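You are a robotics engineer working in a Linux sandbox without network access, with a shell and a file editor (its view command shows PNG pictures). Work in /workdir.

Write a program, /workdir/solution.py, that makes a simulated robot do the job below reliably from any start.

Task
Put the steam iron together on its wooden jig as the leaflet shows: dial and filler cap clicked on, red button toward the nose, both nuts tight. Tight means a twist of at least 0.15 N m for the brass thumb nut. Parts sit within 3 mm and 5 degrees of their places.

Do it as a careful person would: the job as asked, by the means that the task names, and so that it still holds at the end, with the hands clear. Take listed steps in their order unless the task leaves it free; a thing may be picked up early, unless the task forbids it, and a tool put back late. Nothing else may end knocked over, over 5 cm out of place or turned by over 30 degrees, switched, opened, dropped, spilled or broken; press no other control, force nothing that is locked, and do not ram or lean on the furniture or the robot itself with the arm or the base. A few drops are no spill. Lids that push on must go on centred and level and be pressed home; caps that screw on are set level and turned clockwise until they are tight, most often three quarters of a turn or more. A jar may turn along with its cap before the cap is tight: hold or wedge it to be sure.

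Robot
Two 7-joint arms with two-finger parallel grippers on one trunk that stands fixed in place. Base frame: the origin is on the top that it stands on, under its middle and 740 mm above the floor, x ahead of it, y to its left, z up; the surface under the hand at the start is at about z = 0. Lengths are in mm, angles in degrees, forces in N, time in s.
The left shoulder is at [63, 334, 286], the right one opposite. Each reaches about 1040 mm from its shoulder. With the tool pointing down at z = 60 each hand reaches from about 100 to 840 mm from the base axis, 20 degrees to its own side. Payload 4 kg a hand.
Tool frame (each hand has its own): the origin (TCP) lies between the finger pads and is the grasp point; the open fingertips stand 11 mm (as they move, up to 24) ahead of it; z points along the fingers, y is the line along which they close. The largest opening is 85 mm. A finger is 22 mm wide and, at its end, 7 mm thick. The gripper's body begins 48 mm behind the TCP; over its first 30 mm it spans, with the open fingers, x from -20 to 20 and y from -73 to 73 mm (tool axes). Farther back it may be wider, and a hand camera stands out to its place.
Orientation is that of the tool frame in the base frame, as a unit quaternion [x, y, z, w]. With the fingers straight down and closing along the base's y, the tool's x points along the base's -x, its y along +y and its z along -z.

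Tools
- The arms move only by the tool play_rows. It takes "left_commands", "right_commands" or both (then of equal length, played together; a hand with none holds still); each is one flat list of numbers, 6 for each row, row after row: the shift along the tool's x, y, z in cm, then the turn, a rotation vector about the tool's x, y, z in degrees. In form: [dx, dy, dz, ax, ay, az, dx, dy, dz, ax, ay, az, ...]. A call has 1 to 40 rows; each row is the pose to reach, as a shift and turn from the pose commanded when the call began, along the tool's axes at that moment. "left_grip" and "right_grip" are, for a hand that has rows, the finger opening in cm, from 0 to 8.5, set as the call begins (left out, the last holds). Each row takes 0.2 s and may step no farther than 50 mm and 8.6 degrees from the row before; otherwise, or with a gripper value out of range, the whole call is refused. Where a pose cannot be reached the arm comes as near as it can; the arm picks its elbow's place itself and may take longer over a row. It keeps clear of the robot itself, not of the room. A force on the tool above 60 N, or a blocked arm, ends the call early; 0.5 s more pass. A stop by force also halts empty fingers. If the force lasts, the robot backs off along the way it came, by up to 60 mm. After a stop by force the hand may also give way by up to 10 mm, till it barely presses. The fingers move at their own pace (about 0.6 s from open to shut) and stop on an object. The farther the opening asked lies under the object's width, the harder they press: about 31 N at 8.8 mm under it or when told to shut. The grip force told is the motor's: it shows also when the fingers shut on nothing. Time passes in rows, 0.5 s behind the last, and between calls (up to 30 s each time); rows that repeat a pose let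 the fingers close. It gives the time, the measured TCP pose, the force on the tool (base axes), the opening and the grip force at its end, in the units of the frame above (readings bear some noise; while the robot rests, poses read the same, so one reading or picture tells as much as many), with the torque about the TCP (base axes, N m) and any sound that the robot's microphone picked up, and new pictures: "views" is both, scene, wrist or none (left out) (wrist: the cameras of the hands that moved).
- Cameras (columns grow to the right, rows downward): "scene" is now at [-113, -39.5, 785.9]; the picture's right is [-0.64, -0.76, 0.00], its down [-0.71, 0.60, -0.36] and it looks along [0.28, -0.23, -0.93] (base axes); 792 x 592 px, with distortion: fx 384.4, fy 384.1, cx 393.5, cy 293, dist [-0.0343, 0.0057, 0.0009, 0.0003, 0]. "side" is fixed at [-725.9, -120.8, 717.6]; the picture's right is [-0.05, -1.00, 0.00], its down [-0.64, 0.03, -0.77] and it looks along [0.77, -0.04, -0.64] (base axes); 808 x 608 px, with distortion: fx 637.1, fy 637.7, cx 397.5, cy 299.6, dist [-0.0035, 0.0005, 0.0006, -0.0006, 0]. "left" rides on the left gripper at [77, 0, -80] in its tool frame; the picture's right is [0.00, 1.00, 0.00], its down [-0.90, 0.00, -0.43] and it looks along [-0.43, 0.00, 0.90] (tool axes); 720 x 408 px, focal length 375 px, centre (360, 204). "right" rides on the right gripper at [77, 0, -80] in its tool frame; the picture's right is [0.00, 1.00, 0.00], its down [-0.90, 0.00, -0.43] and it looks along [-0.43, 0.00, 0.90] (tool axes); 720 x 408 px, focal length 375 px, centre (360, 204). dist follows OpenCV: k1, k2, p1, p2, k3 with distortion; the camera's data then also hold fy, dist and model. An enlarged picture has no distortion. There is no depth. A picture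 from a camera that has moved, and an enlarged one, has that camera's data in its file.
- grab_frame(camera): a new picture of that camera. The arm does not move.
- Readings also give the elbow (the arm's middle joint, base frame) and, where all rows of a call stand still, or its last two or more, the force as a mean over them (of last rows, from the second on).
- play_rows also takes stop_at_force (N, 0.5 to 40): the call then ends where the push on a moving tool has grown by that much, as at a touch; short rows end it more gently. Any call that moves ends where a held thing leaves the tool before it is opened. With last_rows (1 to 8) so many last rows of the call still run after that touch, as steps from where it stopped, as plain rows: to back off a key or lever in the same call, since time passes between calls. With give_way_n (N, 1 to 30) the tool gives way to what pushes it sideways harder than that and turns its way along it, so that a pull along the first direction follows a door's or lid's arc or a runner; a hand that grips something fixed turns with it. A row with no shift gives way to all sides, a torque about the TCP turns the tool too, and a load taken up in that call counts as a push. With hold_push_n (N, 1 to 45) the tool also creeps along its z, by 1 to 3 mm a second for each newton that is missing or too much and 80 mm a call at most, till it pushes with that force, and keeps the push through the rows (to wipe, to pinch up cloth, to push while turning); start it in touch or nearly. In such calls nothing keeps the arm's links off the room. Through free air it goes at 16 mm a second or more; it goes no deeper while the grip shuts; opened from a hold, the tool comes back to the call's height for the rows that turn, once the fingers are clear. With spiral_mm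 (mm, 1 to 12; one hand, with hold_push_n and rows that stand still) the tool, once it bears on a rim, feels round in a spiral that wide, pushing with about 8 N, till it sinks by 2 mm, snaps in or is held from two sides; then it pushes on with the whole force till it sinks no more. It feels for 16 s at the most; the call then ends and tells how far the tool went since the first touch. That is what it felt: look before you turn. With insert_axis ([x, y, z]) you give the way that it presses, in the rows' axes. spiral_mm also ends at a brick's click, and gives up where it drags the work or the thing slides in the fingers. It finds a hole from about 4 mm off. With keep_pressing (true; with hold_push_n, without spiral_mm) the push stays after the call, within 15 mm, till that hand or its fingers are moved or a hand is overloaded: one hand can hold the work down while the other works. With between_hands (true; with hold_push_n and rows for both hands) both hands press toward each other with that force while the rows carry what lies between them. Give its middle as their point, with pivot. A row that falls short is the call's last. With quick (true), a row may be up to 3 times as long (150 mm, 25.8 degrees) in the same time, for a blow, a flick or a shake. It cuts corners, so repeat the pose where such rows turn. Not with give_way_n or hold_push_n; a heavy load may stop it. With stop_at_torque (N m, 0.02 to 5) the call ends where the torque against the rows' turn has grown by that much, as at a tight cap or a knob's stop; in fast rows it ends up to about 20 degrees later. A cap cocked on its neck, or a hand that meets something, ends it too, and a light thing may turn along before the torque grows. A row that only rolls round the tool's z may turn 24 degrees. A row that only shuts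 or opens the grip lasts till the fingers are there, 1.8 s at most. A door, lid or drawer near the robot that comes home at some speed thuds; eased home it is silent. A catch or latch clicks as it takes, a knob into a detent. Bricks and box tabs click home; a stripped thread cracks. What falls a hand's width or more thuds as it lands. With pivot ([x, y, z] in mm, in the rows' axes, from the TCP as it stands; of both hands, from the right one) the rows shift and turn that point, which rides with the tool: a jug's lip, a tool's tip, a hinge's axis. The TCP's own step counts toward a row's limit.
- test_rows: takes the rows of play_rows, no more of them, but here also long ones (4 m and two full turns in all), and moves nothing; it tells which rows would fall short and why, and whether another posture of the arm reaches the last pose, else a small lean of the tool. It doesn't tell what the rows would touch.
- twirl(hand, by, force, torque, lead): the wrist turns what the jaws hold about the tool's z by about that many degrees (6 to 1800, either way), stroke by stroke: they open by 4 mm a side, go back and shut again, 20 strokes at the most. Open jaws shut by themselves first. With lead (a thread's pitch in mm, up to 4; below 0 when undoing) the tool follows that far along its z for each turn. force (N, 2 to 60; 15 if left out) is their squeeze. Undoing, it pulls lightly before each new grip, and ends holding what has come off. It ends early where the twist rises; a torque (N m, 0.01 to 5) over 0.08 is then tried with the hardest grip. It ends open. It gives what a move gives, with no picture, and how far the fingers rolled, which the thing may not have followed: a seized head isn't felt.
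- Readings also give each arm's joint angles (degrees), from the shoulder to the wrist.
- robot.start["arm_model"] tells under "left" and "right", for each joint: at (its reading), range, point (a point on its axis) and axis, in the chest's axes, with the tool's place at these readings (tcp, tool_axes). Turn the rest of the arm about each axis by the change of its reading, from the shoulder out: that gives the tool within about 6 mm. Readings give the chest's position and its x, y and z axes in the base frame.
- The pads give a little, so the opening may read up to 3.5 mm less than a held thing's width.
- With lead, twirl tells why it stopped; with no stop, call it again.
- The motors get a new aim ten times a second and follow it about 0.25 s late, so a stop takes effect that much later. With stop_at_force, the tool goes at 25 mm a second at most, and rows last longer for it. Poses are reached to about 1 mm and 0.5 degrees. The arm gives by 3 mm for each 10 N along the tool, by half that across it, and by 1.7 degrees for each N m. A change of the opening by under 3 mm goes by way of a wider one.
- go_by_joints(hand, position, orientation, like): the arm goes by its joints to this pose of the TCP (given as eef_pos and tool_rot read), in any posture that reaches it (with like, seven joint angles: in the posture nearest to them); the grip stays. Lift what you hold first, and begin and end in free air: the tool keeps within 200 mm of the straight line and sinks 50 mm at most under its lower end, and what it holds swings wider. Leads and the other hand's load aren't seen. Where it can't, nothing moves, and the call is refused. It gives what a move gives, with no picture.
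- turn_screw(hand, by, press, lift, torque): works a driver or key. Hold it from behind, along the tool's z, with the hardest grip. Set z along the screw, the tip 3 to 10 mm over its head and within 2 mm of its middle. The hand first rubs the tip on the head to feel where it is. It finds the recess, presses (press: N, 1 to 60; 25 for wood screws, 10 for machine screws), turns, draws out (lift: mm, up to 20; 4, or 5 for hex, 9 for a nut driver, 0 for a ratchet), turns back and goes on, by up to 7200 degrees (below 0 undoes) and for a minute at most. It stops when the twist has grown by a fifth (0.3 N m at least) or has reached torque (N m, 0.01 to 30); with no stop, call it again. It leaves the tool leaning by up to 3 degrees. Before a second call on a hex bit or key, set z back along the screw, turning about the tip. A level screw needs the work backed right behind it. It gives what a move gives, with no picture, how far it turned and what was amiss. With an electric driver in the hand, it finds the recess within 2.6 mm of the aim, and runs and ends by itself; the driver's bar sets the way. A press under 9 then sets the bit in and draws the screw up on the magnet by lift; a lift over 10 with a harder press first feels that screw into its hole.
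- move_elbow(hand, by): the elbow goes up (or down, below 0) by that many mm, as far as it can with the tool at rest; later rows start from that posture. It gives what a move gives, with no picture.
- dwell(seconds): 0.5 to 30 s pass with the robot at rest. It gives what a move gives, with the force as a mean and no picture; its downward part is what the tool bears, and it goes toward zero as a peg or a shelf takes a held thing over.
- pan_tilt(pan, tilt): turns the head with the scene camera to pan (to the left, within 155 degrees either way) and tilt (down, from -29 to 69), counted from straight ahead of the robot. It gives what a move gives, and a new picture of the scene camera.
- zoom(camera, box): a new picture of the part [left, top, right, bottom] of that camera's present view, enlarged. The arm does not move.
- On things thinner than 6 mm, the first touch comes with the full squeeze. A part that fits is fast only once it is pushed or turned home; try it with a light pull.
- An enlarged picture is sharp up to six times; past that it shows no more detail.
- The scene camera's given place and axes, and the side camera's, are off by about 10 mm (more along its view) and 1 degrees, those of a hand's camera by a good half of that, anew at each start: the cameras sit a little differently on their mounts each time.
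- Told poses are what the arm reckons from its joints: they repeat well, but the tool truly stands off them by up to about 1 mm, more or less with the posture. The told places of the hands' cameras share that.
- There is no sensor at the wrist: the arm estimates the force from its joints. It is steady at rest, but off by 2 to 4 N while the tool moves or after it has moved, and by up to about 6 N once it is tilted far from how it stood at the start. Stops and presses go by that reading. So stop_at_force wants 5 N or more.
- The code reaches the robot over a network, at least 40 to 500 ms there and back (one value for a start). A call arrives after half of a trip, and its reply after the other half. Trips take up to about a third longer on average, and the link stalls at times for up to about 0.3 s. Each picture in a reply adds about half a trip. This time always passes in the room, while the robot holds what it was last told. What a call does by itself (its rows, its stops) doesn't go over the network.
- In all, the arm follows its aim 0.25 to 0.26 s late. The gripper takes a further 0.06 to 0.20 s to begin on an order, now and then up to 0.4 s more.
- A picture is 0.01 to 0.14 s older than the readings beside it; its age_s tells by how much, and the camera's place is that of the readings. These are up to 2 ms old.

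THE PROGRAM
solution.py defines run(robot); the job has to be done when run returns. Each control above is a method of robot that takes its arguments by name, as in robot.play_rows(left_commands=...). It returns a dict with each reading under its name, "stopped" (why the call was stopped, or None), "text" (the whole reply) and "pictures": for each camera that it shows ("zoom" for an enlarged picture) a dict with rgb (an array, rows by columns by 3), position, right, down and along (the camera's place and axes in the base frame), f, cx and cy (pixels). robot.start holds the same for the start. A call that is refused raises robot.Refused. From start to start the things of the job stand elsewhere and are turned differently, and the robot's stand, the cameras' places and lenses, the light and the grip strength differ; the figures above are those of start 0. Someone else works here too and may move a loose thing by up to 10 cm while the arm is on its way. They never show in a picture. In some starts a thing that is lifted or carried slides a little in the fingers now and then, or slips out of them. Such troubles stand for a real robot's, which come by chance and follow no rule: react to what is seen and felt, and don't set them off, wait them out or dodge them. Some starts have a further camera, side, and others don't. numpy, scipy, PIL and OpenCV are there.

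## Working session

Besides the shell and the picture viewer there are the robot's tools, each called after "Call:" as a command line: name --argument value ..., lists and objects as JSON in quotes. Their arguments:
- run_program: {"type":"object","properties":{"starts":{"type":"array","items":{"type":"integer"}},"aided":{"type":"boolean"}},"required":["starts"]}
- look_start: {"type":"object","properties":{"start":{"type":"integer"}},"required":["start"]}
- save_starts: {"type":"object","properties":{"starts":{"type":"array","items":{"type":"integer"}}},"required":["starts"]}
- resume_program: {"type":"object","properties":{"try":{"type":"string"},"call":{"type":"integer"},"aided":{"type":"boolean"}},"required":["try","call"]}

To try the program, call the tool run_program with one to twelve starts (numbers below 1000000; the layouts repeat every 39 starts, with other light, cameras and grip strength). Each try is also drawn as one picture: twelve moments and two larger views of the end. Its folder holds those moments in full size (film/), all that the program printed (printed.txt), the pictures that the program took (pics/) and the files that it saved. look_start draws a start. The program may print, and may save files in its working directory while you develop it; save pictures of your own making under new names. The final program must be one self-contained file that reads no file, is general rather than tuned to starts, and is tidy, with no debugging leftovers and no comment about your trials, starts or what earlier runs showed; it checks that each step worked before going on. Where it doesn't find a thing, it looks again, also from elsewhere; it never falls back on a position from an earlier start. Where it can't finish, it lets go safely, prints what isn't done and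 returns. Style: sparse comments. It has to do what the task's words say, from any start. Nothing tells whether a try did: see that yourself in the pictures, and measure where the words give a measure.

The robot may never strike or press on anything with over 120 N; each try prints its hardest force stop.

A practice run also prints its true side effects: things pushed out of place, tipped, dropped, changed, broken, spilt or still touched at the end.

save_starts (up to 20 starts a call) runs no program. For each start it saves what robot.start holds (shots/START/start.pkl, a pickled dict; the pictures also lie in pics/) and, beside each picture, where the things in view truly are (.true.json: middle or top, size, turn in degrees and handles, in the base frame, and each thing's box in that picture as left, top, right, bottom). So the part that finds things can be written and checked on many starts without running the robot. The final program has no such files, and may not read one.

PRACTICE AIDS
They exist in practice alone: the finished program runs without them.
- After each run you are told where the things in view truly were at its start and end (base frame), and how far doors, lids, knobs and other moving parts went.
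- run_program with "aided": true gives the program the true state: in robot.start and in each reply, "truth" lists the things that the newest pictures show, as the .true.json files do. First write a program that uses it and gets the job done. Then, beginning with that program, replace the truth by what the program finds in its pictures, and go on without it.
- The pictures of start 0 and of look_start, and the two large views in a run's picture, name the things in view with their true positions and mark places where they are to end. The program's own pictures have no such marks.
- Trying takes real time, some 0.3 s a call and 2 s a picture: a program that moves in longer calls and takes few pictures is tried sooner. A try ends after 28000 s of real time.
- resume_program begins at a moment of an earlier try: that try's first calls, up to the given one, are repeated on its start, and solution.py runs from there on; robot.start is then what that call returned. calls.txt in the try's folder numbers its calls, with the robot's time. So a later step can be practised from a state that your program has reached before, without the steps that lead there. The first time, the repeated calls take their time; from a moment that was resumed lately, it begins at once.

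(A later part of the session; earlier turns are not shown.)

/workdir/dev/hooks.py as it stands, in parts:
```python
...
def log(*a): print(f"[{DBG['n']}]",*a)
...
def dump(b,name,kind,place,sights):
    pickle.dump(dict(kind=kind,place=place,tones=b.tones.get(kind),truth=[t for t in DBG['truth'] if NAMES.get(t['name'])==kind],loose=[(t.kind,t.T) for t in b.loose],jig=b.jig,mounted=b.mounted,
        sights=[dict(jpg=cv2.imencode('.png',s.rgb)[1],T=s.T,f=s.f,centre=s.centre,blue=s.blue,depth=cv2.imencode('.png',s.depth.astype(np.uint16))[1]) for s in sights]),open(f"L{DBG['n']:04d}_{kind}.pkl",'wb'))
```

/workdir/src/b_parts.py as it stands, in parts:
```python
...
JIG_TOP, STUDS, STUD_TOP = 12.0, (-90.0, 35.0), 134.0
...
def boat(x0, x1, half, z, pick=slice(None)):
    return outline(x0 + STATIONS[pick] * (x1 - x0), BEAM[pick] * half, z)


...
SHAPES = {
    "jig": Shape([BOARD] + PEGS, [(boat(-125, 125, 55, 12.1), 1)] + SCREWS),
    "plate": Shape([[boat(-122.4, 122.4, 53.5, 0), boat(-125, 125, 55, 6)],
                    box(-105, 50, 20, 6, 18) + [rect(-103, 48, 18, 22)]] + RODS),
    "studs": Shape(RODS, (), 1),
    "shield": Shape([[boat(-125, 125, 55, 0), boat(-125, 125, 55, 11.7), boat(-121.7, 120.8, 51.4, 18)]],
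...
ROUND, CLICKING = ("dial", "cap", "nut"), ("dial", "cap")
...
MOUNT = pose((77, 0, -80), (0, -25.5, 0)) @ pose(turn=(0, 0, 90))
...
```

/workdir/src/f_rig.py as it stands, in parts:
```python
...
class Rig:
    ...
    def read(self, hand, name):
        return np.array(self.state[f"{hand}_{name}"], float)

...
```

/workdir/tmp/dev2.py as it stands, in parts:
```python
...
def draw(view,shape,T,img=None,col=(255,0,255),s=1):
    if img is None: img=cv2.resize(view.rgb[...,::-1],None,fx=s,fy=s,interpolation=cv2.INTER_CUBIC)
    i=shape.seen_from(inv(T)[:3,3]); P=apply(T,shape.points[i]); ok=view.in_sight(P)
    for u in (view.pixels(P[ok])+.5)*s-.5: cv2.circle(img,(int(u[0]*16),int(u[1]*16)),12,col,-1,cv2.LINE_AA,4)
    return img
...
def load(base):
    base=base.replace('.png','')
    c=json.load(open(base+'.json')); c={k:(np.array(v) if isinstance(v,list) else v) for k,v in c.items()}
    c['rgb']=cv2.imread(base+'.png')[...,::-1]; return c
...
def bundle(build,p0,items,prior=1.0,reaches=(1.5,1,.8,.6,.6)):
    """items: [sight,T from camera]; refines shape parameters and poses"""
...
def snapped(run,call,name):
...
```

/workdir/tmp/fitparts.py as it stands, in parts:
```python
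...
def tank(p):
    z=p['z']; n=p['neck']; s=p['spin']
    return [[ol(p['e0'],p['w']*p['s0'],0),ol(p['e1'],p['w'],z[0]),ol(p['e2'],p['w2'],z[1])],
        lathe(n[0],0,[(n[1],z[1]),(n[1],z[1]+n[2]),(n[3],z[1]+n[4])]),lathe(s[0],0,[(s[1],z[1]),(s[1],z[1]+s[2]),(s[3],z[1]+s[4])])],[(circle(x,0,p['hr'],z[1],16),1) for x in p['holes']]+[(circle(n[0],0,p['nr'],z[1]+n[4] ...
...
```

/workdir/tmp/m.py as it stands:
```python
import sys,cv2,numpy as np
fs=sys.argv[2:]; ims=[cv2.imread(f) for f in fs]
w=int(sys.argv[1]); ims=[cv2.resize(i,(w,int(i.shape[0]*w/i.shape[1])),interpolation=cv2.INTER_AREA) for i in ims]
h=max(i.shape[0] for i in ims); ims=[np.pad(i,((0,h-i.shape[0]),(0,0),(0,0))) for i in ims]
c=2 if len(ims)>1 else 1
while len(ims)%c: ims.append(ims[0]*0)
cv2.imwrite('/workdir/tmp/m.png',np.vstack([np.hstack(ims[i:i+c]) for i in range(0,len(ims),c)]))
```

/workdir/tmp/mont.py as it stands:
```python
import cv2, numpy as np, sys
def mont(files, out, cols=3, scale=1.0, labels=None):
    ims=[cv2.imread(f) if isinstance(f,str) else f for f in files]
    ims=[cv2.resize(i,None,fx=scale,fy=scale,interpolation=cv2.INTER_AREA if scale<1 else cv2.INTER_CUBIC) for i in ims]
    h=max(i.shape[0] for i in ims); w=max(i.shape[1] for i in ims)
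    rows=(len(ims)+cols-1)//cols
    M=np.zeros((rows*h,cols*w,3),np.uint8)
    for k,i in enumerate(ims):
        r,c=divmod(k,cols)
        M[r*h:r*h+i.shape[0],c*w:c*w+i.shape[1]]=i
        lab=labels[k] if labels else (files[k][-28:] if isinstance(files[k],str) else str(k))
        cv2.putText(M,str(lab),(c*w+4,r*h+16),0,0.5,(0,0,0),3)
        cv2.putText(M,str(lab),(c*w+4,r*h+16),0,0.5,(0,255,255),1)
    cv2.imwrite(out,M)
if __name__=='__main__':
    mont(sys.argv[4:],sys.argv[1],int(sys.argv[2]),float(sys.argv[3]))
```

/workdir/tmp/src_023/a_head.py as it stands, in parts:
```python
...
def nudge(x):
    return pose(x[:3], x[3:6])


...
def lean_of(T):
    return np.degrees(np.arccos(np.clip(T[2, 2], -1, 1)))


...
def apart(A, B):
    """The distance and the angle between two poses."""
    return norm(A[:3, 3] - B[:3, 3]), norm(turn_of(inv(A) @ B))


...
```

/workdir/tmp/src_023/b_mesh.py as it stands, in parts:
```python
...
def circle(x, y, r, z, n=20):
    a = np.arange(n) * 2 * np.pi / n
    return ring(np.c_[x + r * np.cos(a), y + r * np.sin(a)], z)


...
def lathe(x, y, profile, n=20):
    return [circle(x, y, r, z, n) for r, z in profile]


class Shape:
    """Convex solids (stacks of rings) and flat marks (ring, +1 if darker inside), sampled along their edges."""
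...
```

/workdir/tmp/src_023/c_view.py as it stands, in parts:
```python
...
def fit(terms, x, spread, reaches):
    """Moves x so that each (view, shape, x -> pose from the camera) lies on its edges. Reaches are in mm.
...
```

View /workdir/tmp/m.png

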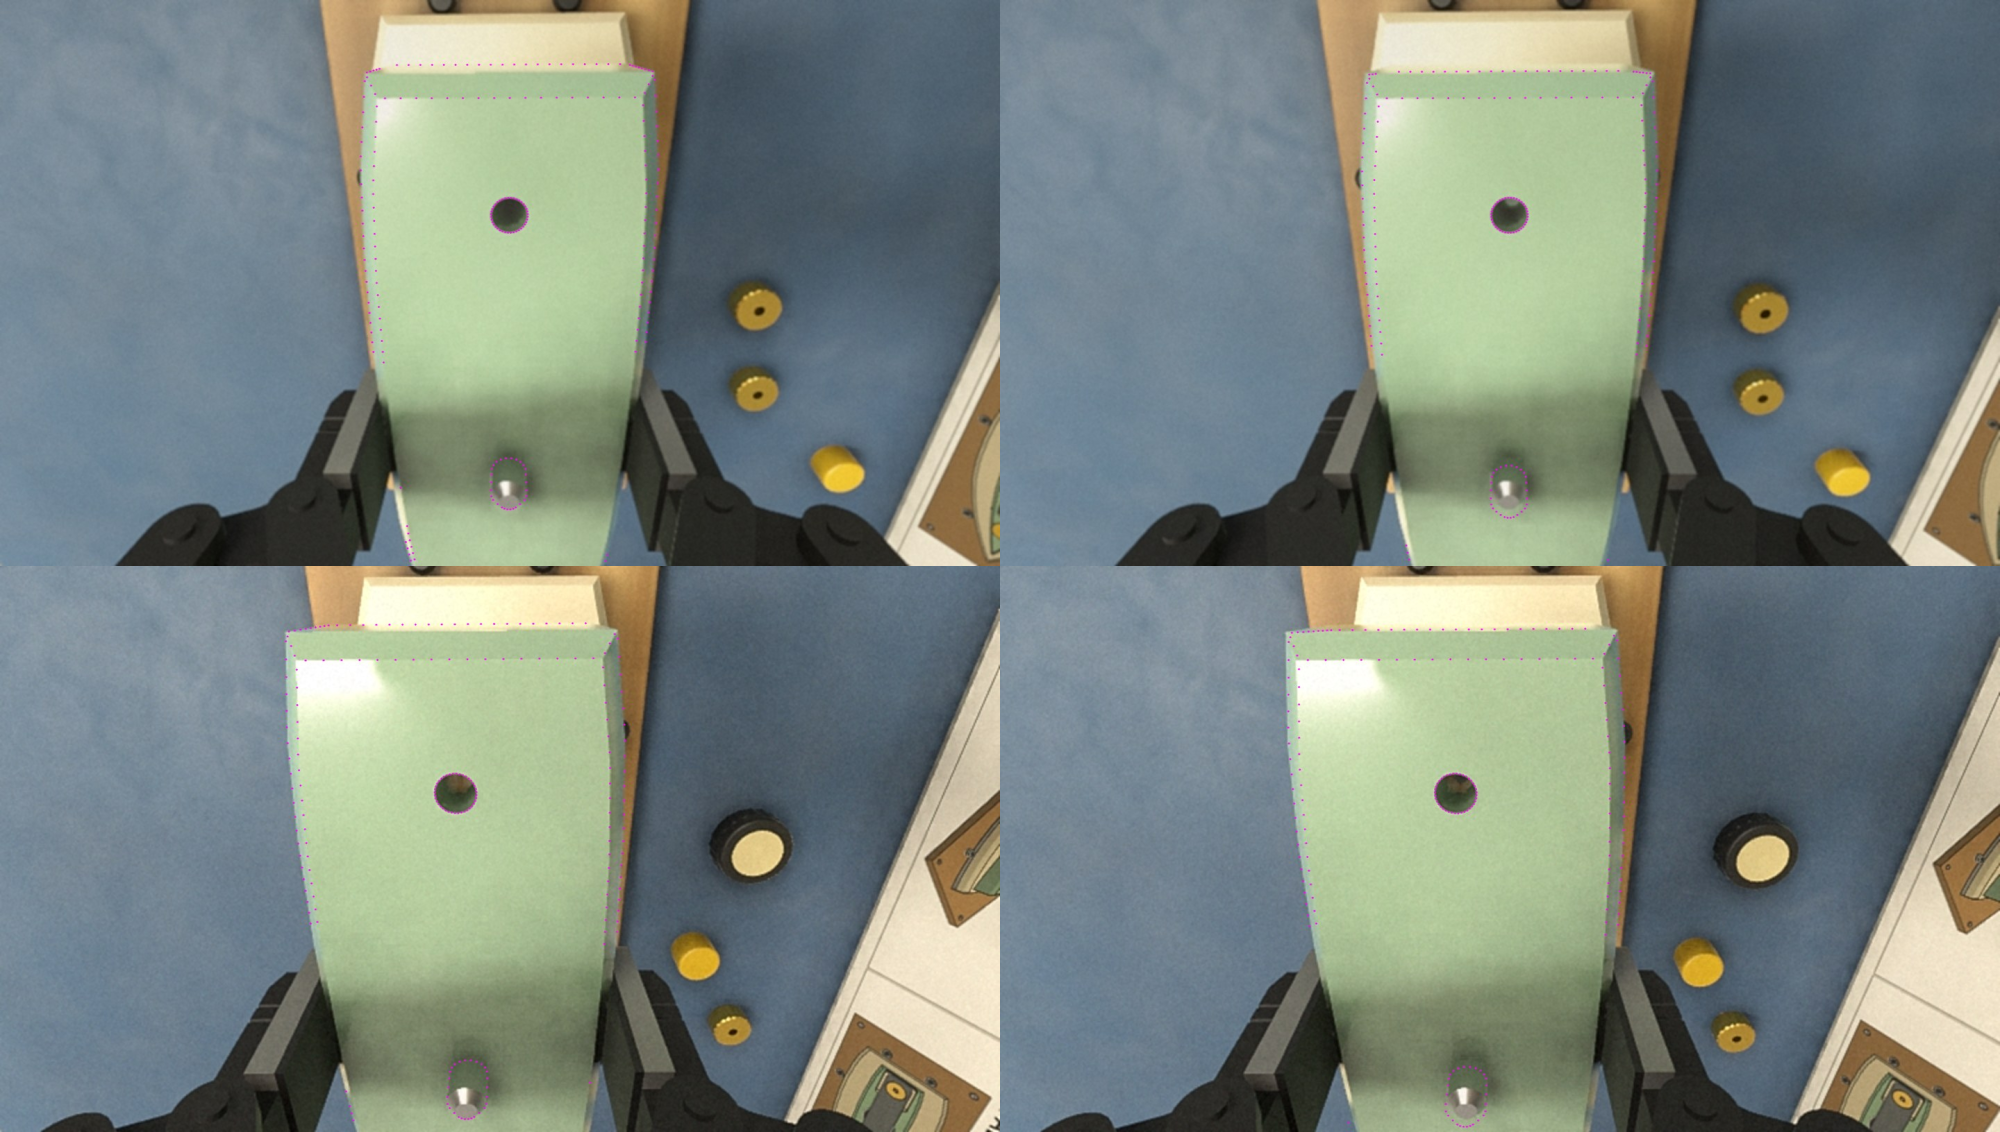

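```bash
cd /workdir && cat > tmp/q3.py <<'E'
exec(open('/workdir/tmp/dev2.py').read())
import re
items=[]
for run in sorted(glob.glob('/workdir/runs/02[34]_start*')):
    run=os.path.basename(run); L=open(f'/workdir/runs/{run}/log.txt').read()
    m=re.findall(r'\[(\d+)\]   held tank ([\d.]+)',L)
    good=[int(c) for c,s in m[1:4] if float(s)>.8]
    for c in good[::2]:
        try: s,it=snapped(run,c,'held')
        except Exception as e: continue
        items.append([s,it[0][1]])
    for c,s in re.findall(r'\[(\d+)\] plan tank[^\n]*\n\[(\d+)\]   close look',L) if 0 else []: pass
print(len(items), np.round([inv(T)[0,3] for _,T in items]))
def build(p,counts):
    x0,x1,h,z,x0t,x1t,ht,pr,pz,pt,pzt,px=p
    return Shape([[boat(x0,x1,h,0),boat(x0,x1,h,z),boat(x0t,x1t,ht,28)],lathe(72, 0, [(7.5, 28), (7.5, 32.6), (4, 35)]), lathe(px, 0, [(pr, 28), (pr, pz), (pt, pzt)])],
        [(circle(x, 0, 3.3, 28, 40), 1) for x in STUDS] + [(circle(72, 0, 3.4, 35.1), 1)], 2.5,counts)
p0=[-112.4,111.7,29.35,22.7,-110.1,107.8,25.95,3.95,34.8,2.15,37,-28]
p,sh=bundle(build,np.array(p0),items,1.0,(1,.8,.6,.6,.5)); print(p)
for S in (SHAPES['tank'],sh):
    print([round(fit([(s,S,lambda x:T@nudge(x))],np.zeros(6),[1,1,1,1,1,1],(1,.7))[1],2) for s,T in items])
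pickle.dump(p,open('/workdir/tmp/tankp.pkl','wb'))
cv2.imwrite('/workdir/tmp/a.png',draw(items[0][0],sh,items[0][1],s=2)); k=np.argmax([inv(T)[0,3] for _,T in items]); cv2.imwrite('/workdir/tmp/b.png',draw(items[k][0],sh,items[k][1],s=2))
E
python tmp/q3.py; python tmp/m.py 1000 tmp/a.png tmp/b.png
```

```text
44 [-115. -115. -109. -109.   54.   54. -109. -109. -115. -115.   55.   54. -116. -116. -114. -114.   51.   54. -120. -120. -110. -116.   63.   63.   60.   60.   54.   54.
   60.   60. -103. -103. -118. -118.   62.   62.   55.   54.   54.   53. -114. -114. -120. -120.]
rms 0.1912116846610551 se [0.04 0.22 0.06 0.17 0.03 0.21 0.03 0.03 0.12 0.24 0.24 0.05]
[-113.55  111.8    29.24   23.05 -110.11  108.05   25.94    3.92   34.89    2.14   37.08  -28.01]
[np.float64(0.91), np.float64(0.83), np.float64(0.94), np.float64(0.85), np.float64(0.91), np.float64(0.91), np.float64(0.94), np.float64(0.91), np.float64(0.94), np.float64(0.82), np.float64(0.9), np.float64(0.81), np.float64(0.91), np.float64(0.9), np.float64(0.87), np.float64(0.85), np.float64(0.92), np.float64(0.95), np.float64(0.84), np.float64(0.87), np.float64(0.94), np.float64(0.89), np.float64(0.89), np.float64(0.83), np.float64(0.96), np.float64(0.93), np.float64(0.92), np.float64(0.91), np.float64(0.92), np.float64(0.89), np.float64(0.86), np.float64(0.95), np.float64(0.96), np.float64(0.88), np.float64(0.91), np.float64(0.95), np.float64(0.99), np.float64(0.93), np.float64(0.91), np.float64(0.95), np.float64(0.86), np.float64(0.83), np.float64(0.83), np.float64(0.85)]
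[np.float64(0.92), np.float64(0.82), np.float64(0.95), np.float64(0.83), np.float64(0.91), np.float64(0.91), np.float64(0.95), np.float64(0.92), np.float64(0.94), np.float64(0.82), np.float64(0.89), np.float64(0.82), np.float64(0.91), np.float64(0.89), np.float64(0.87), np.float64(0.84), np.float64(0.91), np.float64(0.95), np.float64(0.84), np.float64(0.85), np.float64(0.94), np.float64(0.89), np.float64(0.89), np.float64(0.83), np.float64(0.95), np.float64(0.93), np.float64(0.92), np.float64(0.9), np.float64(0.93), np.float64(0.89), np.float64(0.86), np.float64(0.95), np.float64(0.96), np.float64(0.89), np.float64(0.92), np.float64(0.94), np.float64(0.99), np.float64(0.92), np.float64(0.91), np.float64(0.95), np.float64(0.86), np.float64(0.83), np.float64(0.83), np.float64(0.85)]
```

View /workdir/tmp/m.png

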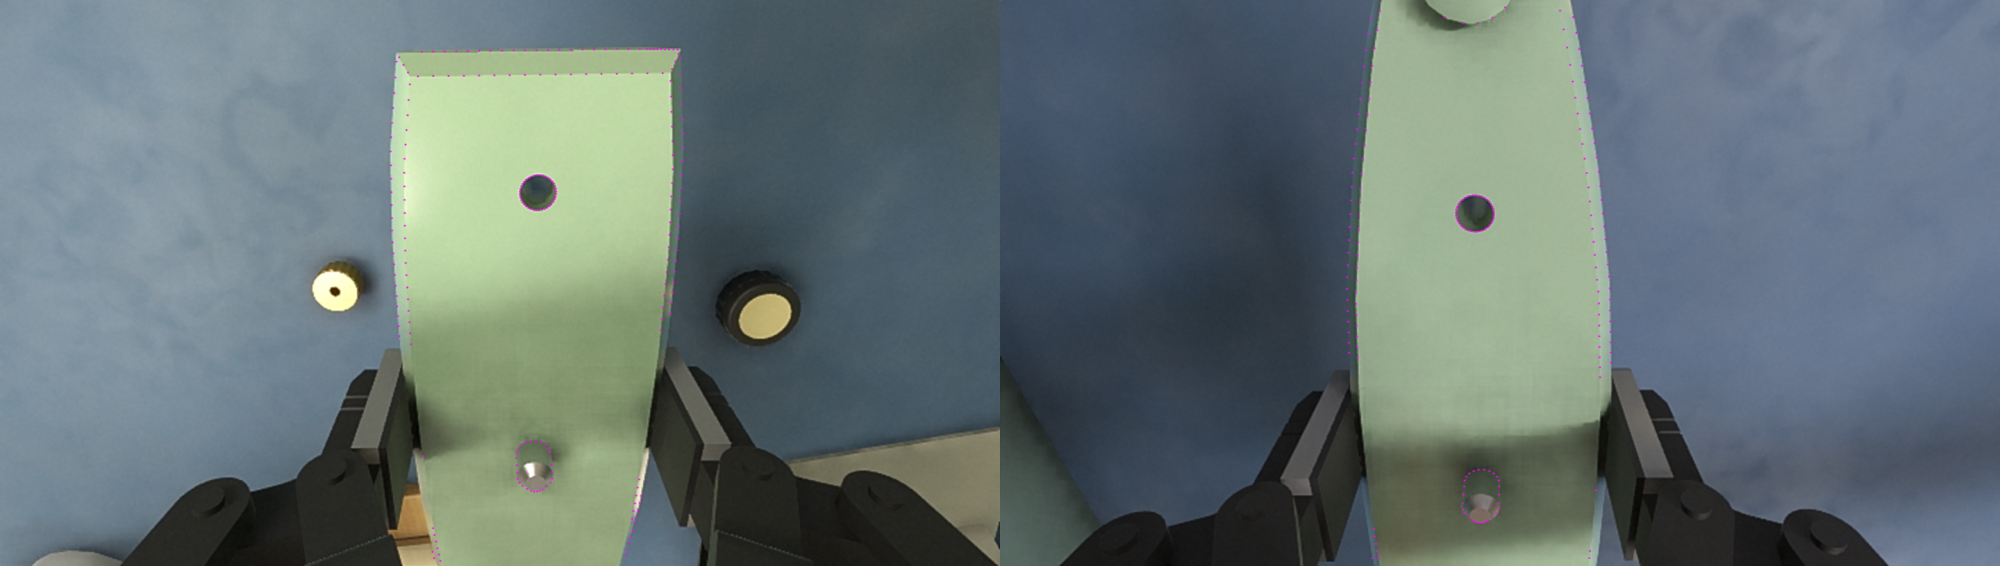

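```bash
cd /workdir && cat > tmp/q4.py <<'E'
exec(open('/workdir/tmp/dev2.py').read())
import re
for run in sorted(glob.glob('/workdir/runs/02[34]_start*')):
    run=os.path.basename(run); L=open(f'/workdir/runs/{run}/log.txt').read()
    ks=sorted(glob.glob(f'/workdir/runs/{run}/k*.pkl'))
    if not ks: continue
    lens=pickle.load(open(ks[-1],'rb'))['rig']['lens']
    ev=re.findall(r'\[(\d+)\] (?:plan \w+ \w+ (\w+)|  held (\w+) ([\d.]+)[^\n]*\n(?: +TRUE \[.*?\] \S+ (\S+) (\[.*?\]))?)',L)
    prev=None; out=[]
    for c,h,kind,sh,tilt,ft in ev:
        if h: hand=h; prev=None; continue
        if kind in ROUND: continue
        try: s,it=snapped(run,int(c),'held')
        except Exception as e: prev=None; continue
        T=it[0][1]
        if prev is not None:
            cam=MOUNT@lens[hand]; seen=prev
            place=lambda x: inv(cam)@nudge(x)@cam@seen
            spread=[3,.7,3,.7,3,1] if kind=='shield' else [3,.1,3,.05,3,.05]
            a=fit([(s,SHAPES[kind],place)],np.zeros(6),spread,(1,.7)); b=fit([(s,SHAPES[kind],place)],np.zeros(6),spread,(4,2.5,1.5,1,.7))
            d=apart(place(a[0]),place(b[0]))
            if d[1]>.6 or d[0]>1: out.append(f"{c}{kind[:2]} tight {a[1]:.2f}/{lean_of(s.T@place(a[0])):.1f} wide {b[1]:.2f}/{lean_of(s.T@place(b[0])):.1f} true {tilt} {'T' if a[1]>=b[1] else 'W'}")
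            k=max((a,b),key=lambda r:r[1])
            T=place(k[0]) if k[1]>float(sh)-.03 else T
        prev=T
    print(run,' | '.join(out))
E
python tmp/q4.py
```

```text
023_start39 
023_start42 
023_start45 301ha tight 0.86/0.2 wide 0.85/0.8 true 0 T
023_start46 
023_start50 
023_start52 347ha tight 0.89/0.1 wide 0.70/3.4 true 0 T
023_start54 
023_start58 190ta tight 0.83/0.5 wide 0.80/1.6 true 1 T | 192ta tight 0.79/0.8 wide 0.76/0.4 true 1 T | 194ta tight 0.80/1.1 wide 0.77/0.2 true 1 T | 196ta tight 0.81/1.2 wide 0.76/0.1 true 1 T
023_start69 251sh tight 0.91/0.7 wide 0.94/0.4 true 0 W
023_start70 167ta tight 0.42/2.2 wide 0.58/1.5 true 1 W
023_start72 179ta tight 0.82/0.3 wide 0.80/2.4 true 1 T | 185ta tight 0.83/0.3 wide 0.78/2.3 true 1 T | 191ta tight 0.81/0.1 wide 0.77/2.9 true 0 T | 195ta tight 0.81/0.2 wide 0.79/2.4 true 1 T | 201ta tight 0.83/0.1 wide 0.76/2.7 true 0 T | 220ta tight 0.83/0.1 wide 0.78/3.0 true 0 T | 224ta tight 0.82/0.1 wide 0.77/2.8 true 0 T | 228ta tight 0.79/0.4 wide 0.82/2.2 true 1 W | 230ta tight 0.72/0.5 wide 0.86/2.5 true 3 W | 234ta tight 0.84/0.3 wide 0.77/3.1 true 0 T | 238ta tight 0.82/0.2 wide 0.77/2.9 true 0 T | 290ta tight 0.83/0.2 wide 0.72/3.0 true 0 T | 292ta tight 0.85/0.3 wide 0.71/3.0 true 0 T
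023_start74 168ta tight 0.59/0.5 wide 0.87/3.3 true 3 W
024_start39 
024_start42 337ha tight 0.83/0.3 wide 0.83/1.3 true 0 W | 341ha tight 0.83/0.2 wide 0.86/1.2 true 1 W | 343ha tight 0.86/1.2 wide 0.82/2.0 true 1 T
024_start46 
024_start48 168ta tight 0.61/0.9 wide 0.60/0.5 true 2 T | 172ta tight 0.70/0.1 wide 0.73/0.8 true 2 W | 263ha tight 0.97/0.1 wide 0.86/0.8 true 0 T | 268ha tight 0.24/0.0 wide 0.85/1.7 true 1 W | 276ha tight 0.81/0.3 wide 0.80/0.9 true 1 T | 286ha tight 0.83/0.2 wide 0.81/0.6 true 0 T | 288ha tight 0.80/0.2 wide 0.79/0.6 true 0 T
024_start49 276ha tight 0.99/0.2 wide 0.99/1.4 true 0 W
024_start51 162ta tight 0.82/0.1 wide 0.76/1.7 true 0 T | 170ta tight 0.84/0.3 wide 0.76/1.8 true 0 T | 174ta tight 0.83/0.3 wide 0.79/1.6 true 0 T | 190ta tight 0.82/0.2 wide 0.78/2.1 true 0 T | 194ta tight 0.82/0.4 wide 0.76/1.9 true 0 T | 198ta tight 0.82/0.2 wide 0.76/1.8 true 0 T | 200ta tight 0.82/0.3 wide 0.77/1.7 true 0 T | 204ta tight 0.84/0.6 wide 0.77/1.8 true 1 T | 208ta tight 0.85/0.3 wide 0.77/1.7 true 1 T | 262ta tight 0.85/0.2 wide 0.77/1.3 true 0 T | 264ta tight 0.81/0.9 wide 0.79/0.1 true 1 T | 266ta tight 0.86/1.1 wide 0.80/0.2 true 1 T | 268ta tight 0.86/1.1 wide 0.79/0.2 true 1 T
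024_start53 268ha tight 0.94/0.0 wide 0.91/1.1 true 0 T | 273ha tight 0.88/1.0 wide 0.82/0.1 true 1 T | 275ha tight 0.93/1.0 wide 0.89/0.1 true 1 T | 280ha tight 0.88/0.9 wide 0.88/0.1 true 1 T | 282ha tight 0.85/0.9 wide 0.86/0.2 true 1 W
024_start55 149ta tight 0.89/0.3 wide 0.49/2.8 true 0 T | 288ha tight 0.85/0.1 wide 0.88/0.7 true 0 W
024_start57 132sh tight 0.37/2.1 wide 0.98/3.9 true 5 W | 181ta tight 0.33/0.6 wide 0.86/0.5 true 0 W
024_start69 166sh tight 0.40/2.3 wide 0.90/4.5 true 5 W
024_start70 144sh tight 0.53/1.9 wide 0.95/2.9 true 3 W
024_start72 188ta tight 0.86/0.1 wide 0.72/2.4 true 0 T | 190ta tight 0.83/0.4 wide 0.74/3.0 true 0 T | 194ta tight 0.83/0.1 wide 0.73/2.7 true 0 T | 198ta tight 0.83/0.2 wide 0.72/2.3 true 1 T | 217ta tight 0.86/0.1 wide 0.71/2.6 true 0 T | 221ta tight 0.84/0.2 wide 0.77/2.3 true 1 T | 227ta tight 0.87/0.4 wide 0.77/3.1 true 0 T | 233ta tight 0.86/0.5 wide 0.75/3.0 true 0 T | 241ta tight 0.85/0.0 wide 0.71/2.5 true 0 T | 434ha tight 0.97/0.3 wide 0.96/0.5 true 0 T | 461ha tight 0.83/0.2 wide 0.79/0.4 true 1 T
```

```bash
cd /workdir && for s in 39 57 55; do echo == $s; awk '/TRUE/{sub(/^ +/," "); printf "%s",$0; next}{printf "\n%s",substr($0,1,170)}' runs/024_start$s/log.txt | grep -v -E "KEEP" | grep -B5 -A3 Setback | cut -c1-230; done
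```

```text
== 39
[115] note right ca(195,-204|0.61) di(220,-66|0.64) ha(-80,-406,76|0.65) le(204,-443,-134|0.47) nu(135,-247|0.58) nu(138,-319|0.51) sh(-257,-223,-116|0.62) ta(355,-73,-14
[115] plan shield seat right 3.6 [153.  19.   4. 114. -10.  48. 101.] None
[118]   close look [0.02 0.3 ] 0.87 TRUE [-256.0, -225.0] -117.0 0 [0.0, 18.0] est [-256.57 -223.15    0.  ] -116.3 0.0
[123]   held shield 0.92 158 [-0.14 -0.12  0.67] [ 0.04 -0.01 -0.36] tries 0 TRUE [-256.0, -225.0] -117.0 0 [0.0, 18.0] est [-256.57 -223.1     0.46] -116.7 0.0
[125]  > play_rows {} t 257.3 [-274.8 -177.8  146.9] F [ 0.8  1.3 -0.2] w 0.0 32.2 | row 8: the held thing left the tool; the commanded pose is now the measured one |  / 
Setback: the right arm was stopped: stopped in row 8 (right hand): the held thing left the tool; the commanded pose is now the measured one.
[135] note scene ca(195,-199|0.68) di(221,-66|0.77) ha(-78,-402,76|0.75) le(204,-443,-134|0.48) nu(135,-247|0.65) nu(138,-315|0.52) sh(-266,-205,-117|0.77) ta(344,-75,-14
[138] note scene ca(195,-204|0.71) di(221,-66|0.74) ha(-80,-406,76|0.76) le(204,-443,-134|0.48) nu(135,-251|0.67) nu(138,-315|0.52) sh(-266,-205,-117|0.74) ta(364,-68,-14
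[138] plan shield seat right 4.8 [151.  21.   3. 111.  -9.  49. 102.] None
--
[353] note left le(204,-443,-134|0.48) nu(136,-249|0.75) nu(139,-315|0.69) 
[353] plan nut seat left 2.5 [ 75.  47.   1.  64. -13.  73. -70.] None
[356]   close look [-1.84  0.3 ] 0.95 TRUE [136.0, -251.0] 11.0 0 [0.0, 13.0] est [ 133.66 -248.31    0.  ] 0.0 0.0
[362]   held nut 0.98 168 [-0.53  1.34  0.1 ] [ 0.01  0.02 -0.  ] tries 0 TRUE [136.0, -249.0] 11.0 0 [0.0, 13.0] est [ 132.92 -246.79    0.1 ] 0.0 0.0
[366]   held nut 0.17 70 [14.37 -0.01  5.66] [ -0.04 -32.21   0.01] tries 54 TRUE [149.0, -248.0] 10.0 0 [129.0, 142.0] est [ 160.33 -246.29  135.03] 0.1 32.2
Setback: the nut does not sit in the fingers as it should.
[367] lay down [ 194.9 -175.2] 0
[371]   held nut 0.97 169 [-0.44  0.03 -0.25] [ 0.02  0.68 -0.  ] tries 0 TRUE [210.0, -177.0] 10.0 0 [135.0, 148.0] est [ 206.72 -174.76  134.84] 0.0 0.7
[376] plan nut seat left 0.5 [ 75.  36.  -0.  83.   0.  60. -55.] None
== 57
[240] note left ca(143,-194|0.48) ha(496,-533,-85|0.58) le(616,-220,-91|0.58) nu(451,-181|0.60) nu(127,-261|0.57) 
[240] plan cap seat left 0.7 [ 81.  37.  -0.  82.   0.  61. -41.] None
[243]   close look [ 3.49 -2.51] 0.94 TRUE [147.0, -197.0] -95.0 0 [0.0, 16.0] est [ 146.61 -196.21    0.  ] 0.0 0.0
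[249]   held cap 0.43 46 [ 2.26 -1.9  -6.26] [ 9.29 10.97  0.  ] tries 63 TRUE [148.0, -197.0] -95.0 0 [0.0, 16.0] est [ 148.72 -198.49   -5.73] 0.8 14.4
[253]   held cap 0.52 26 [-1.87  1.6  -6.34] [4.26 5.02 0.  ] tries 8 TRUE [148.0, -196.0] -95.0 0 [130.0, 146.0] est [ 145.84 -195.58  118.85] 1.9 21.0
Setback: the cap cannot be put on as it is held.
[254] lay down [  67.76 -181.75] -50
[259]   held cap 0.41 78 [-4.36  3.92  2.99] [1.7  1.97 0.01] tries 0 TRUE [68.0, -153.0] -147.0 21 [139.0, 165.0] est [  66.65 -152.58  136.28] -49.6 2.8
[264] plan cap seat left 1.7 [89. 35. -0. 86.  0. 59. 81.] None
== 55
[207] verify dial 0.95 [0.26 0.2  1.41] 1.1 0.41 TRUE [310.0, -231.0] -91.0 0 [64.0, 80.0] est [ 308.03 -231.77   66.38] -89.8 0.8
[207] plan cap seat left 8.3 [ 60.  39.   3. 107. -84.  43. 132.] None
[212] note left ca(144,-299|1.00) ha(441,-430,-79|0.54) le(643,-239,-91|0.62) nu(499,-189|0.59) nu(573,-488|0.59) 
[212] plan cap seat left 6.7 [ 60.  39.   3. 107. -84.  43. 132.] None
[215]   close look [-0.03  0.15] 1.0 TRUE [146.0, -299.0] -7.0 0 [0.0, 16.0] est [ 143.62 -298.91    0.  ] -0.0 0.0
Setback: the fingers did not shut on the cap as they should.
[221] plan cap seat left 6.7 [ 60.  39.   3. 107. -84.  43. 132.] None
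[225] note left ca(177,-360|1.00) ha(441,-430,-79|0.54) le(643,-239,-91|0.60) nu(499,-189|0.58) nu(573,-488|0.58) 
[225] plan cap seat left 7.6 [  61.   39.   -9.  108. -114.   21.  142.] None
```

```bash
cd /workdir && ls runs/024_start57/d24* runs/024_start57/d25* runs/024_start39/d36* | tr '\n' ' '; python tmp/m.py 640 runs/024_start39/d362_held.jpg runs/024_start39/d366_held.jpg runs/024_start39/d371_held.jpg runs/024_start57/d249_held.jpg runs/024_start57/d253_held.jpg runs/024_start57/d259_held.jpg
```

```text
runs/024_start39/d362_held.jpg runs/024_start39/d362_held.pkl runs/024_start39/d366_held.jpg runs/024_start39/d366_held.pkl runs/024_start57/d243_close.jpg runs/024_start57/d243_close.pkl runs/024_start57/d249_held.jpg runs/024_start57/d249_held.pkl runs/024_start57/d253_held.jpg runs/024_start57/d253_held.pkl runs/024_start57/d259_held.jpg runs/024_start57/d259_held.pkl 
```

View /workdir/tmp/m.png

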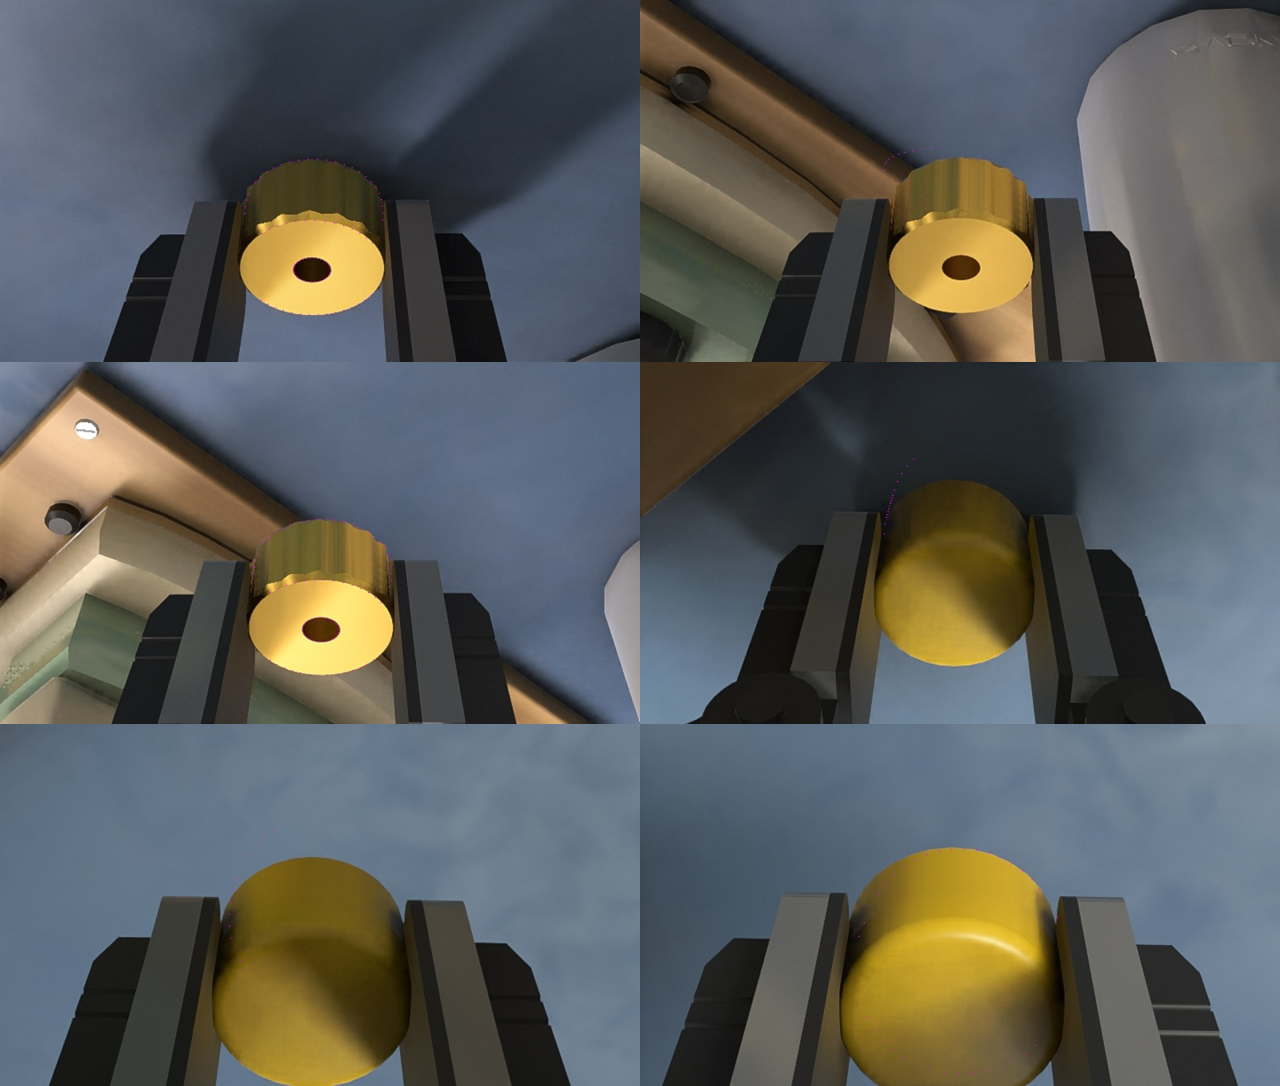

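```bash
cd /workdir && cat src/c_zfind.py src/c_zlocate.py
```

```text
# ---------------------------------------------------------------- finding things by their colours

# Ranges of lightness, warmth and greenness: logarithms of colour ratios, counted from the table's blue.
PAINTS = {
    "table": ((-1.3, 0.8), (-0.35, 0.21), (-0.08, 0.08)),
    "grey": ((-0.7, 1.5), (0.22, 0.62), (-0.06, 0.075)),
    "cream": ((0.2, 1.5), (0.3, 0.95), (-0.04, 0.125)),
    "ivory": ((0.1, 1.5), (0.35, 0.95), (0.0, 0.2)),
    "green": ((-0.3, 1.2), (0.2, 0.6), (0.095, 0.3)),
    "black": ((-4, -0.05), (0.2, 0.9), (-0.1, 0.16)),
    "yellow": ((-0.8, 1.5), (0.72, 4), (0.11, 1.2)),
    "red": ((-1.5, 1), (0.7, 4), (-1.5, -0.15)),
    "wood": ((-0.25, 1.5), (0.45, 1.9), (-0.02, 0.25)),
    "mat": ((-1.5, -0.06), (0.5, 1.5), (-0.1, 0.15)),
}


def line(a, b, n):
    return np.linspace(a, b, n)


def on_leaflet(xs, heights):
    return np.array([(x, 152 * h - 96, 265 * h) for x in xs for h in heights])


# For each kind: points, the paint that shows there, a weight (below 0: must not show). The first group is sought.
PROBES = {
    "jig": [(boat(-112, 102, 43, 12), "mat", 2), (rect(-114, -95, 37, 12), "mat", 1),
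            (outline([90, 105, 122], [44, 36, 28], 12), "wood", 1),
            (outline(np.linspace(-147, 128, 8), [66] * 8, 12), "wood", 2),
            (np.r_[outline(np.linspace(-174, 154, 7), [90] * 7, 6), rect(-176, 156, 30, 6)], "table", 2)],
    "plate": [(boat(-115, 106, 46, 6), "grey", 3), (line((-85, 0, 22), (35, 0, 22), 6), "grey", 2),
              (boat(-137, 144, 68, 3), "table", 4)],
    "shield": [(boat(-116, 104, 44, 18), "cream", 3), (line((-85, 0, 9), (30, 0, 9), 6), "table", 2),
               (boat(-141, 148, 72, 9), "table", 4)],
    "tank": [(boat(-103, 88, 19, 26), "green", 5), (boat(-134, 138, 50, 14), "table", 4)],
    "handle": [(line((31, 0, 66), (36, 0, 66), 2), "red", 2), (line((-72, 0, 60), (15, 0, 60), 7), "grey", 2.5),
               (line((52, 0, 60), (70, 0, 60), 2), "grey", 1),
               (np.r_[rect(-25, 25, 34, 53), rect(-65, 65, 38, 53), rect(-104, 100, 1, 53)], "table", 3)],
    "dial": [(circle(0, 0, 6, 16, 6), "ivory", 3), (circle(0, 0, 17.5, 11, 10), "black", 3),
             (circle(0, 0, 33, 8, 10), "table", 3)],
    "cap": [(circle(0, 0, 6.5, 11, 8), "yellow", 5), (circle(0, 0, 25, 7, 10), "table", 4)],
    "leaflet": [(on_leaflet((-198, -105, 0, 105, 198), (0.04, 0.33, 0.62, 0.95)), "cream", 5),
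                (np.r_[line((-200, -115, 0), (200, -115, 0), 8), rect(-232, 232, 12, 0) + [0, -85, 0]], "table", 4),
                (np.r_[on_leaflet((-230, 230), (0.55, 0.75, 0.95)), on_leaflet((-150, 0, 150), [1.08])], "cream", -2)],
}
PROBES["nut"] = PROBES["cap"]
FAR = 1e4


class Sight(View):
    """A view that knows its paints: +1 where a pixel has one, -1 where it has not, 0 where the robot is in the way."""

    def __init__(self, picture, blue=None):
        super().__init__(picture)
        self.depth = np.where(self.rgb.max(axis=2) > 0, FAR, 0).astype(np.float32)
        self.depth[[0, -1]] = self.depth[:, [0, -1]] = 0
        self.blue, self.maps = blue, {}
        self.camera, self.told = None, self.T

    def mask_balls(self, balls):
        points = apply(inv(self.T), balls[:, :3])
        for k in np.argsort(balls[:, 3] - points[:, 2]):
            p, uv, radius = points[k], self.pixels(points[k]), balls[k, 3]
            if p[2] > max(radius, 0.57 * norm(p) - radius):
                cv2.circle(self.depth, uv.astype(int), int(self.f * radius * norm(p) / p[2] ** 2), p[2] - radius, -1)

    def mask_shape(self, shape, T):
        for k in range(len(shape.planes)):
            points = apply(T, shape.points[shape.owner == k])
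            uv = self.pixels(points[points[:, 2] > 5]).clip(-1e4, 1e4)
            if len(uv):
                cv2.fillConvexPoly(self.depth, cv2.convexHull(uv.astype(np.int32)), 0)

    def in_sight(self, points, own=None):
        return super().in_sight(points, own) & (self.lookup(self.depth, self.pixels(points)) > points[:, 2])

    def lookup(self, image, uv):
        uv = np.clip(uv + 0.5, 0, self.size - 1).astype(int)
        return image[uv[..., 1], uv[..., 0]]

    def balance(self):
        """Measures the table's blue; what was known of it stays where too little of the table shows."""
        colours = self.soft[::3, ::3][self.depth[::3, ::3] == FAR] + 4
        blueness = np.log(colours[:, 2] / colours[:, 0]) - 2 * (colours[:, 2] < colours[:, 1])
        bluest = np.percentile(blueness, 95) if self.blue is None else np.log(self.blue[2] / self.blue[0]) + 0.04
        if np.mean(blueness > bluest - 0.16) > 0.04:
            self.blue = np.median(colours[blueness > bluest - 0.16], axis=0)
        return self.blue

    def tones(self):
        if "tones" not in self.maps:
            r, g, b = np.log((self.soft + 4) / self.blue).transpose(2, 0, 1)
            self.maps["tones"] = np.stack([(r + g + b) / 3, r - b, g - (r + b) / 2], axis=2).astype(np.float32)
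        return self.maps["tones"]

    def paint(self, name):
        if name not in self.maps:
            low, high = np.array(PAINTS[name], float).T
            self.maps[name] = (cv2.inRange(self.tones(), low, high) // 127).astype(np.int8) - 1
        return self.maps[name] * (self.depth == FAR)

    def tones_of(self, kind, T):
        uv = self.project(apply(T, flesh(kind)))
        return self.lookup(self.tones(), uv)[self.lookup(self.paint("table"), uv) < 0]

    def likeness(self, samples):
        """For each pixel how much it looks like the samples, from 0 to 1; a third where the robot is in the way."""
        scale = np.array([0.5, 0.06, 0.03]) + 0.4 * samples.std(axis=0)
        distance = KDTree(samples / scale).query(self.tones() / scale, [3], distance_upper_bound=4)[0][..., 0]
        return np.where(self.depth == FAR, np.exp(-distance ** 2 / 2), 1 / 3)

    def table_points(self):
        mask = cv2.morphologyEx((self.paint("table") > 0).astype(np.uint8), cv2.MORPH_OPEN, np.ones((5, 5)))
        _, labels, stats, _ = cv2.connectedComponentsWithStats(mask)
        mask = (mask > 0) & (stats[labels, 4] > 2500)
        points, eye = self.on_plane(np.argwhere(mask[::3, ::3])[:, ::-1] * 3, 0), self.T[:3, 3]
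        past_mast = norm(np.cross(unit(points - eye)[:, None], MAST[-6:-2, :3] - eye), axis=2).min(axis=1) > 36
        return points[past_mast, :2]

    def rate(self, kind, places, z):
        """For rows of x, y, yaw: a score, and the worst agreement of a group of probes where it is in view."""
        c, s = np.cos(np.radians(places[:, 2:])), np.sin(np.radians(places[:, 2:]))
        means, shown = [], []
        for points, paint, weight in PROBES[kind]:
            x, y, height = points.T
            world = np.stack([places[:, :1] + c * x - s * y, places[:, 1:2] + s * x + c * y, z + height + 0 * c], 2)
            votes = np.sign(weight) * self.lookup(self.paint(paint), self.project(world))
            means.append(votes.mean(axis=1))
            shown.append(np.abs(votes).mean(axis=1))
        score = np.average(means, axis=0, weights=[abs(group[2]) for group in PROBES[kind]])
        return 0.6 * score + 0.4 * np.min(means, axis=0), (np.array(means) / np.maximum(shown, 0.3)).min(axis=0)

    def find(self, kind, area, z=0.0):
        """Likely places of the kind inside the polygon `area`, as (score, pose), the best first."""
        step, extent = (4, 12) if kind in ROUND else {"leaflet": (16, 200), "handle": (6, 80)}.get(kind, (8, 120))
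        low, high = area.min(axis=0), area.max(axis=0)
        grid = np.mgrid[low[0]:high[0]:step, low[1]:high[1]:step].transpose(1, 2, 0)
        points, paint, _ = PROBES[kind][0]
        top = np.dstack([grid, np.full(grid.shape[:2], z + points[:, 2].mean())])
        painted = (self.lookup(self.paint(paint), self.project(top)) > 0).astype(np.float32)
        close = cv2.blur(painted, (extent // step | 1,) * 2) > (0.002 if kind == "handle" else 0.15)
        inside = cv2.fillConvexPoly(np.zeros(close.shape, np.uint8), ((area - low) / step).astype(int)[:, ::-1], 1)
        cells = grid[close & (inside > 0)]
        yaws = [0] if kind in ROUND else range(-180, 180, 6)
        places = np.concatenate([np.c_[cells, np.full(len(cells), yaw)] for yaw in yaws])
        score = np.concatenate([self.rate(kind, chunk, z)[0] for chunk in np.array_split(places, len(yaws))])
        around = np.mgrid[-3:4, -3:4, -3:4].reshape(3, -1).T * [step / 3, step / 3, 0 if kind in ROUND else 2]
        found = []
        while len(score) and score.max() > 0.15 and len(found) < 6:
            best = places[score.argmax()]
            score[(norm(places[:, :2] - best[:2], axis=1) < extent + 8) & (abs(wrap(places[:, 2] - best[2])) < 90)] = -1
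            fine, agreement = self.rate(kind, best + around, z)
            x, y, yaw = best + around[fine >= fine.max() - 0.02].mean(axis=0)
            found.append((fine.max() * (agreement[fine.argmax()] > 0.45), flat(x, y, z, yaw)))
        return sorted((f for f in found if f[0] > 0.3), key=lambda f: -f[0])

    def settle(self, kind, T, reaches=(8, 5, 3, 2)):
        """Moves a thing that lies level onto its edges. Returns its pose and the share of its edges that were met."""
        back, spread = inv(self.T), [20, 20, 0.01 if kind in ROUND else 10]
        x, share, count, _ = fit([(self, SHAPES[kind], lambda x: back @ T @ flat(x[0], x[1], 0, x[2]))],
                                 np.zeros(3), spread, reaches)
        return T @ flat(x[0], x[1], 0, x[2]), share if count > 25 else 0.0

    def close_up(self, kind, T):
        """Settles a thing from several starts around where it was last seen."""
        best = (T, 0.0)
        for x, y in product((0, -5, 5), repeat=2):
            best = max(best, self.settle(kind, T @ flat(x, y), (5, 4, 3, 2, 1.2)), key=lambda result: result[1])
            if best[1] > 0.85:
                break
        return best

    def belies(self, kind, T):
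        """Whether neither a thing's colours nor, as under glare, its edges are where it was."""
        score = self.rate(kind, np.array([[*T[:2, 3], yaw_of(T)]]), T[2, 3])[0][0]
        return score < -0.25 and self.settle(kind, T, (6, 4, 3, 2))[1] < 0.75

    def brightness(self, T, radii, z):
        points = np.concatenate([circle(0, 0, radius, z) for radius in radii])
        return self.colours(self.project(apply(T, points))[None])[0].sum(axis=1)

    def has_hole(self, T):
        """Tells a nut from the cap."""
        return np.percentile(self.brightness(T, (0.7, 1.8, 3), 13), 10) < 0.85 * np.median(self.brightness(T, [7], 13))

    def shows_other_end(self, T):
        """Whether the cap, thought to lie at T, is the other way round: its underside has a dark bore."""
        facing = T[:3, 2] @ unit(self.T[:3, 3] - T[:3, 3])
        inner, rim = (np.median(self.brightness(T if facing > 0 else T @ OVERTURN, radii, 16)) for radii in ((4, 6), [10]))
        return abs(facing) > 0.35 and (inner < 0.72 * rim) == (facing > 0)


# ---------------------------------------------------------------- finding a part that lies any way up

LIES = {"handle": (0, 90, -90, 180), "dial": (0, 90, 180), "cap": (0, 90, 180), "nut": (0, 90)}


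def tumbled(x):
    """Poses for rows of x, y, z, yaw, pitch, roll."""
    T = np.tile(np.eye(4), (len(x), 1, 1))
    T[:, :3, :3], T[:, :3, 3] = Rotation.from_euler("ZYX", x[:, 3:], degrees=True).as_matrix(), x[:, :3]
    return T


def fit_freely(sights, kind, T, reaches, spread):
    """Returns the pose, the share of its edges that were met, and their number."""
    middle = pose(flesh(kind).mean(axis=0))
    terms = [(s, SHAPES[kind], lambda x, back=inv(s.T) @ T @ middle: back @ nudge(x) @ inv(middle)) for s in sights]
    x, share, count, _ = fit(terms, np.zeros(6), [spread] * 6, reaches)
    return T @ middle @ nudge(x) @ inv(middle), share, count


class Volume:
    """The room around a place, weighed by whether all sights show a part's colours there."""

    def __init__(self, kind, sights, samples, place):
        self.kind, self.step = kind, 3 if kind in ROUND else 5
        self.body = flesh(kind)
        self.middle = self.body.mean(axis=0)
        self.corner = np.r_[place[:2] - 220, -1.5 * self.step]
        self.cells = np.mgrid[0:440:self.step, 0:440:self.step, 0:200:self.step].transpose(1, 2, 3, 0) + self.corner
        votes = [0.1 + s.lookup(s.likeness(samples), s.project(self.cells)) for s in sights]
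        self.weights = np.where(self.cells[..., 2] < 0, -1, np.prod(votes, axis=0) ** (2 / len(votes)))

    def rule_out(self, kind, T):
        likely = self.weights > 0.15
        self.weights[likely] *= np.where(HULLS[kind].holds(apply(inv(T), self.cells[likely]), 4 * (kind in ROUND)), -0.3, 1)

    def rate(self, x):
        T = tumbled(x)
        points = (self.body[:70] - self.middle) @ T[:, :3, :3].transpose(0, 2, 1) + T[:, None, :3, 3]
        i = np.clip((points - self.corner) / self.step + 0.5, 0, np.array(self.weights.shape) - 1).astype(int)
        return self.weights[i[..., 0], i[..., 1], i[..., 2]].mean(axis=1) - x[:, 2] / 1500

    def guesses(self):
        """For each way of lying and each heading, the pose that fills the likely room best."""
        chance = np.maximum(self.weights.ravel(), 0) ** 4
        seeds = self.cells.reshape(-1, 3)[RANDOM.choice(len(chance), 3000, p=chance / chance.sum())]
        size = norm(self.body - self.middle, axis=1).mean()
        for roll, yaw in product(LIES.get(self.kind, (0,)), range(0, 360, 45)):
            centre, spread = np.array([yaw, 0, roll]), np.array([15, 10, 10])
            x = np.c_[seeds + RANDOM.normal(0, 0.4, seeds.shape) * [size, size, 20], np.tile(centre, (len(seeds), 1))]
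            for share in (1, 0.7, 0.5, 0.35, 0.25, 0.15, 0.1):
                x = x + share * RANDOM.normal(0, np.r_[[size / 4] * 3, spread], x.shape)
                x = np.repeat(x[np.argsort(-self.rate(x) + norm((x[:, 3:] - centre) / spread, axis=1) / 80)[:60]], 15, axis=0)
            yield tumbled(x[:1])[0] @ pose(-self.middle)
```

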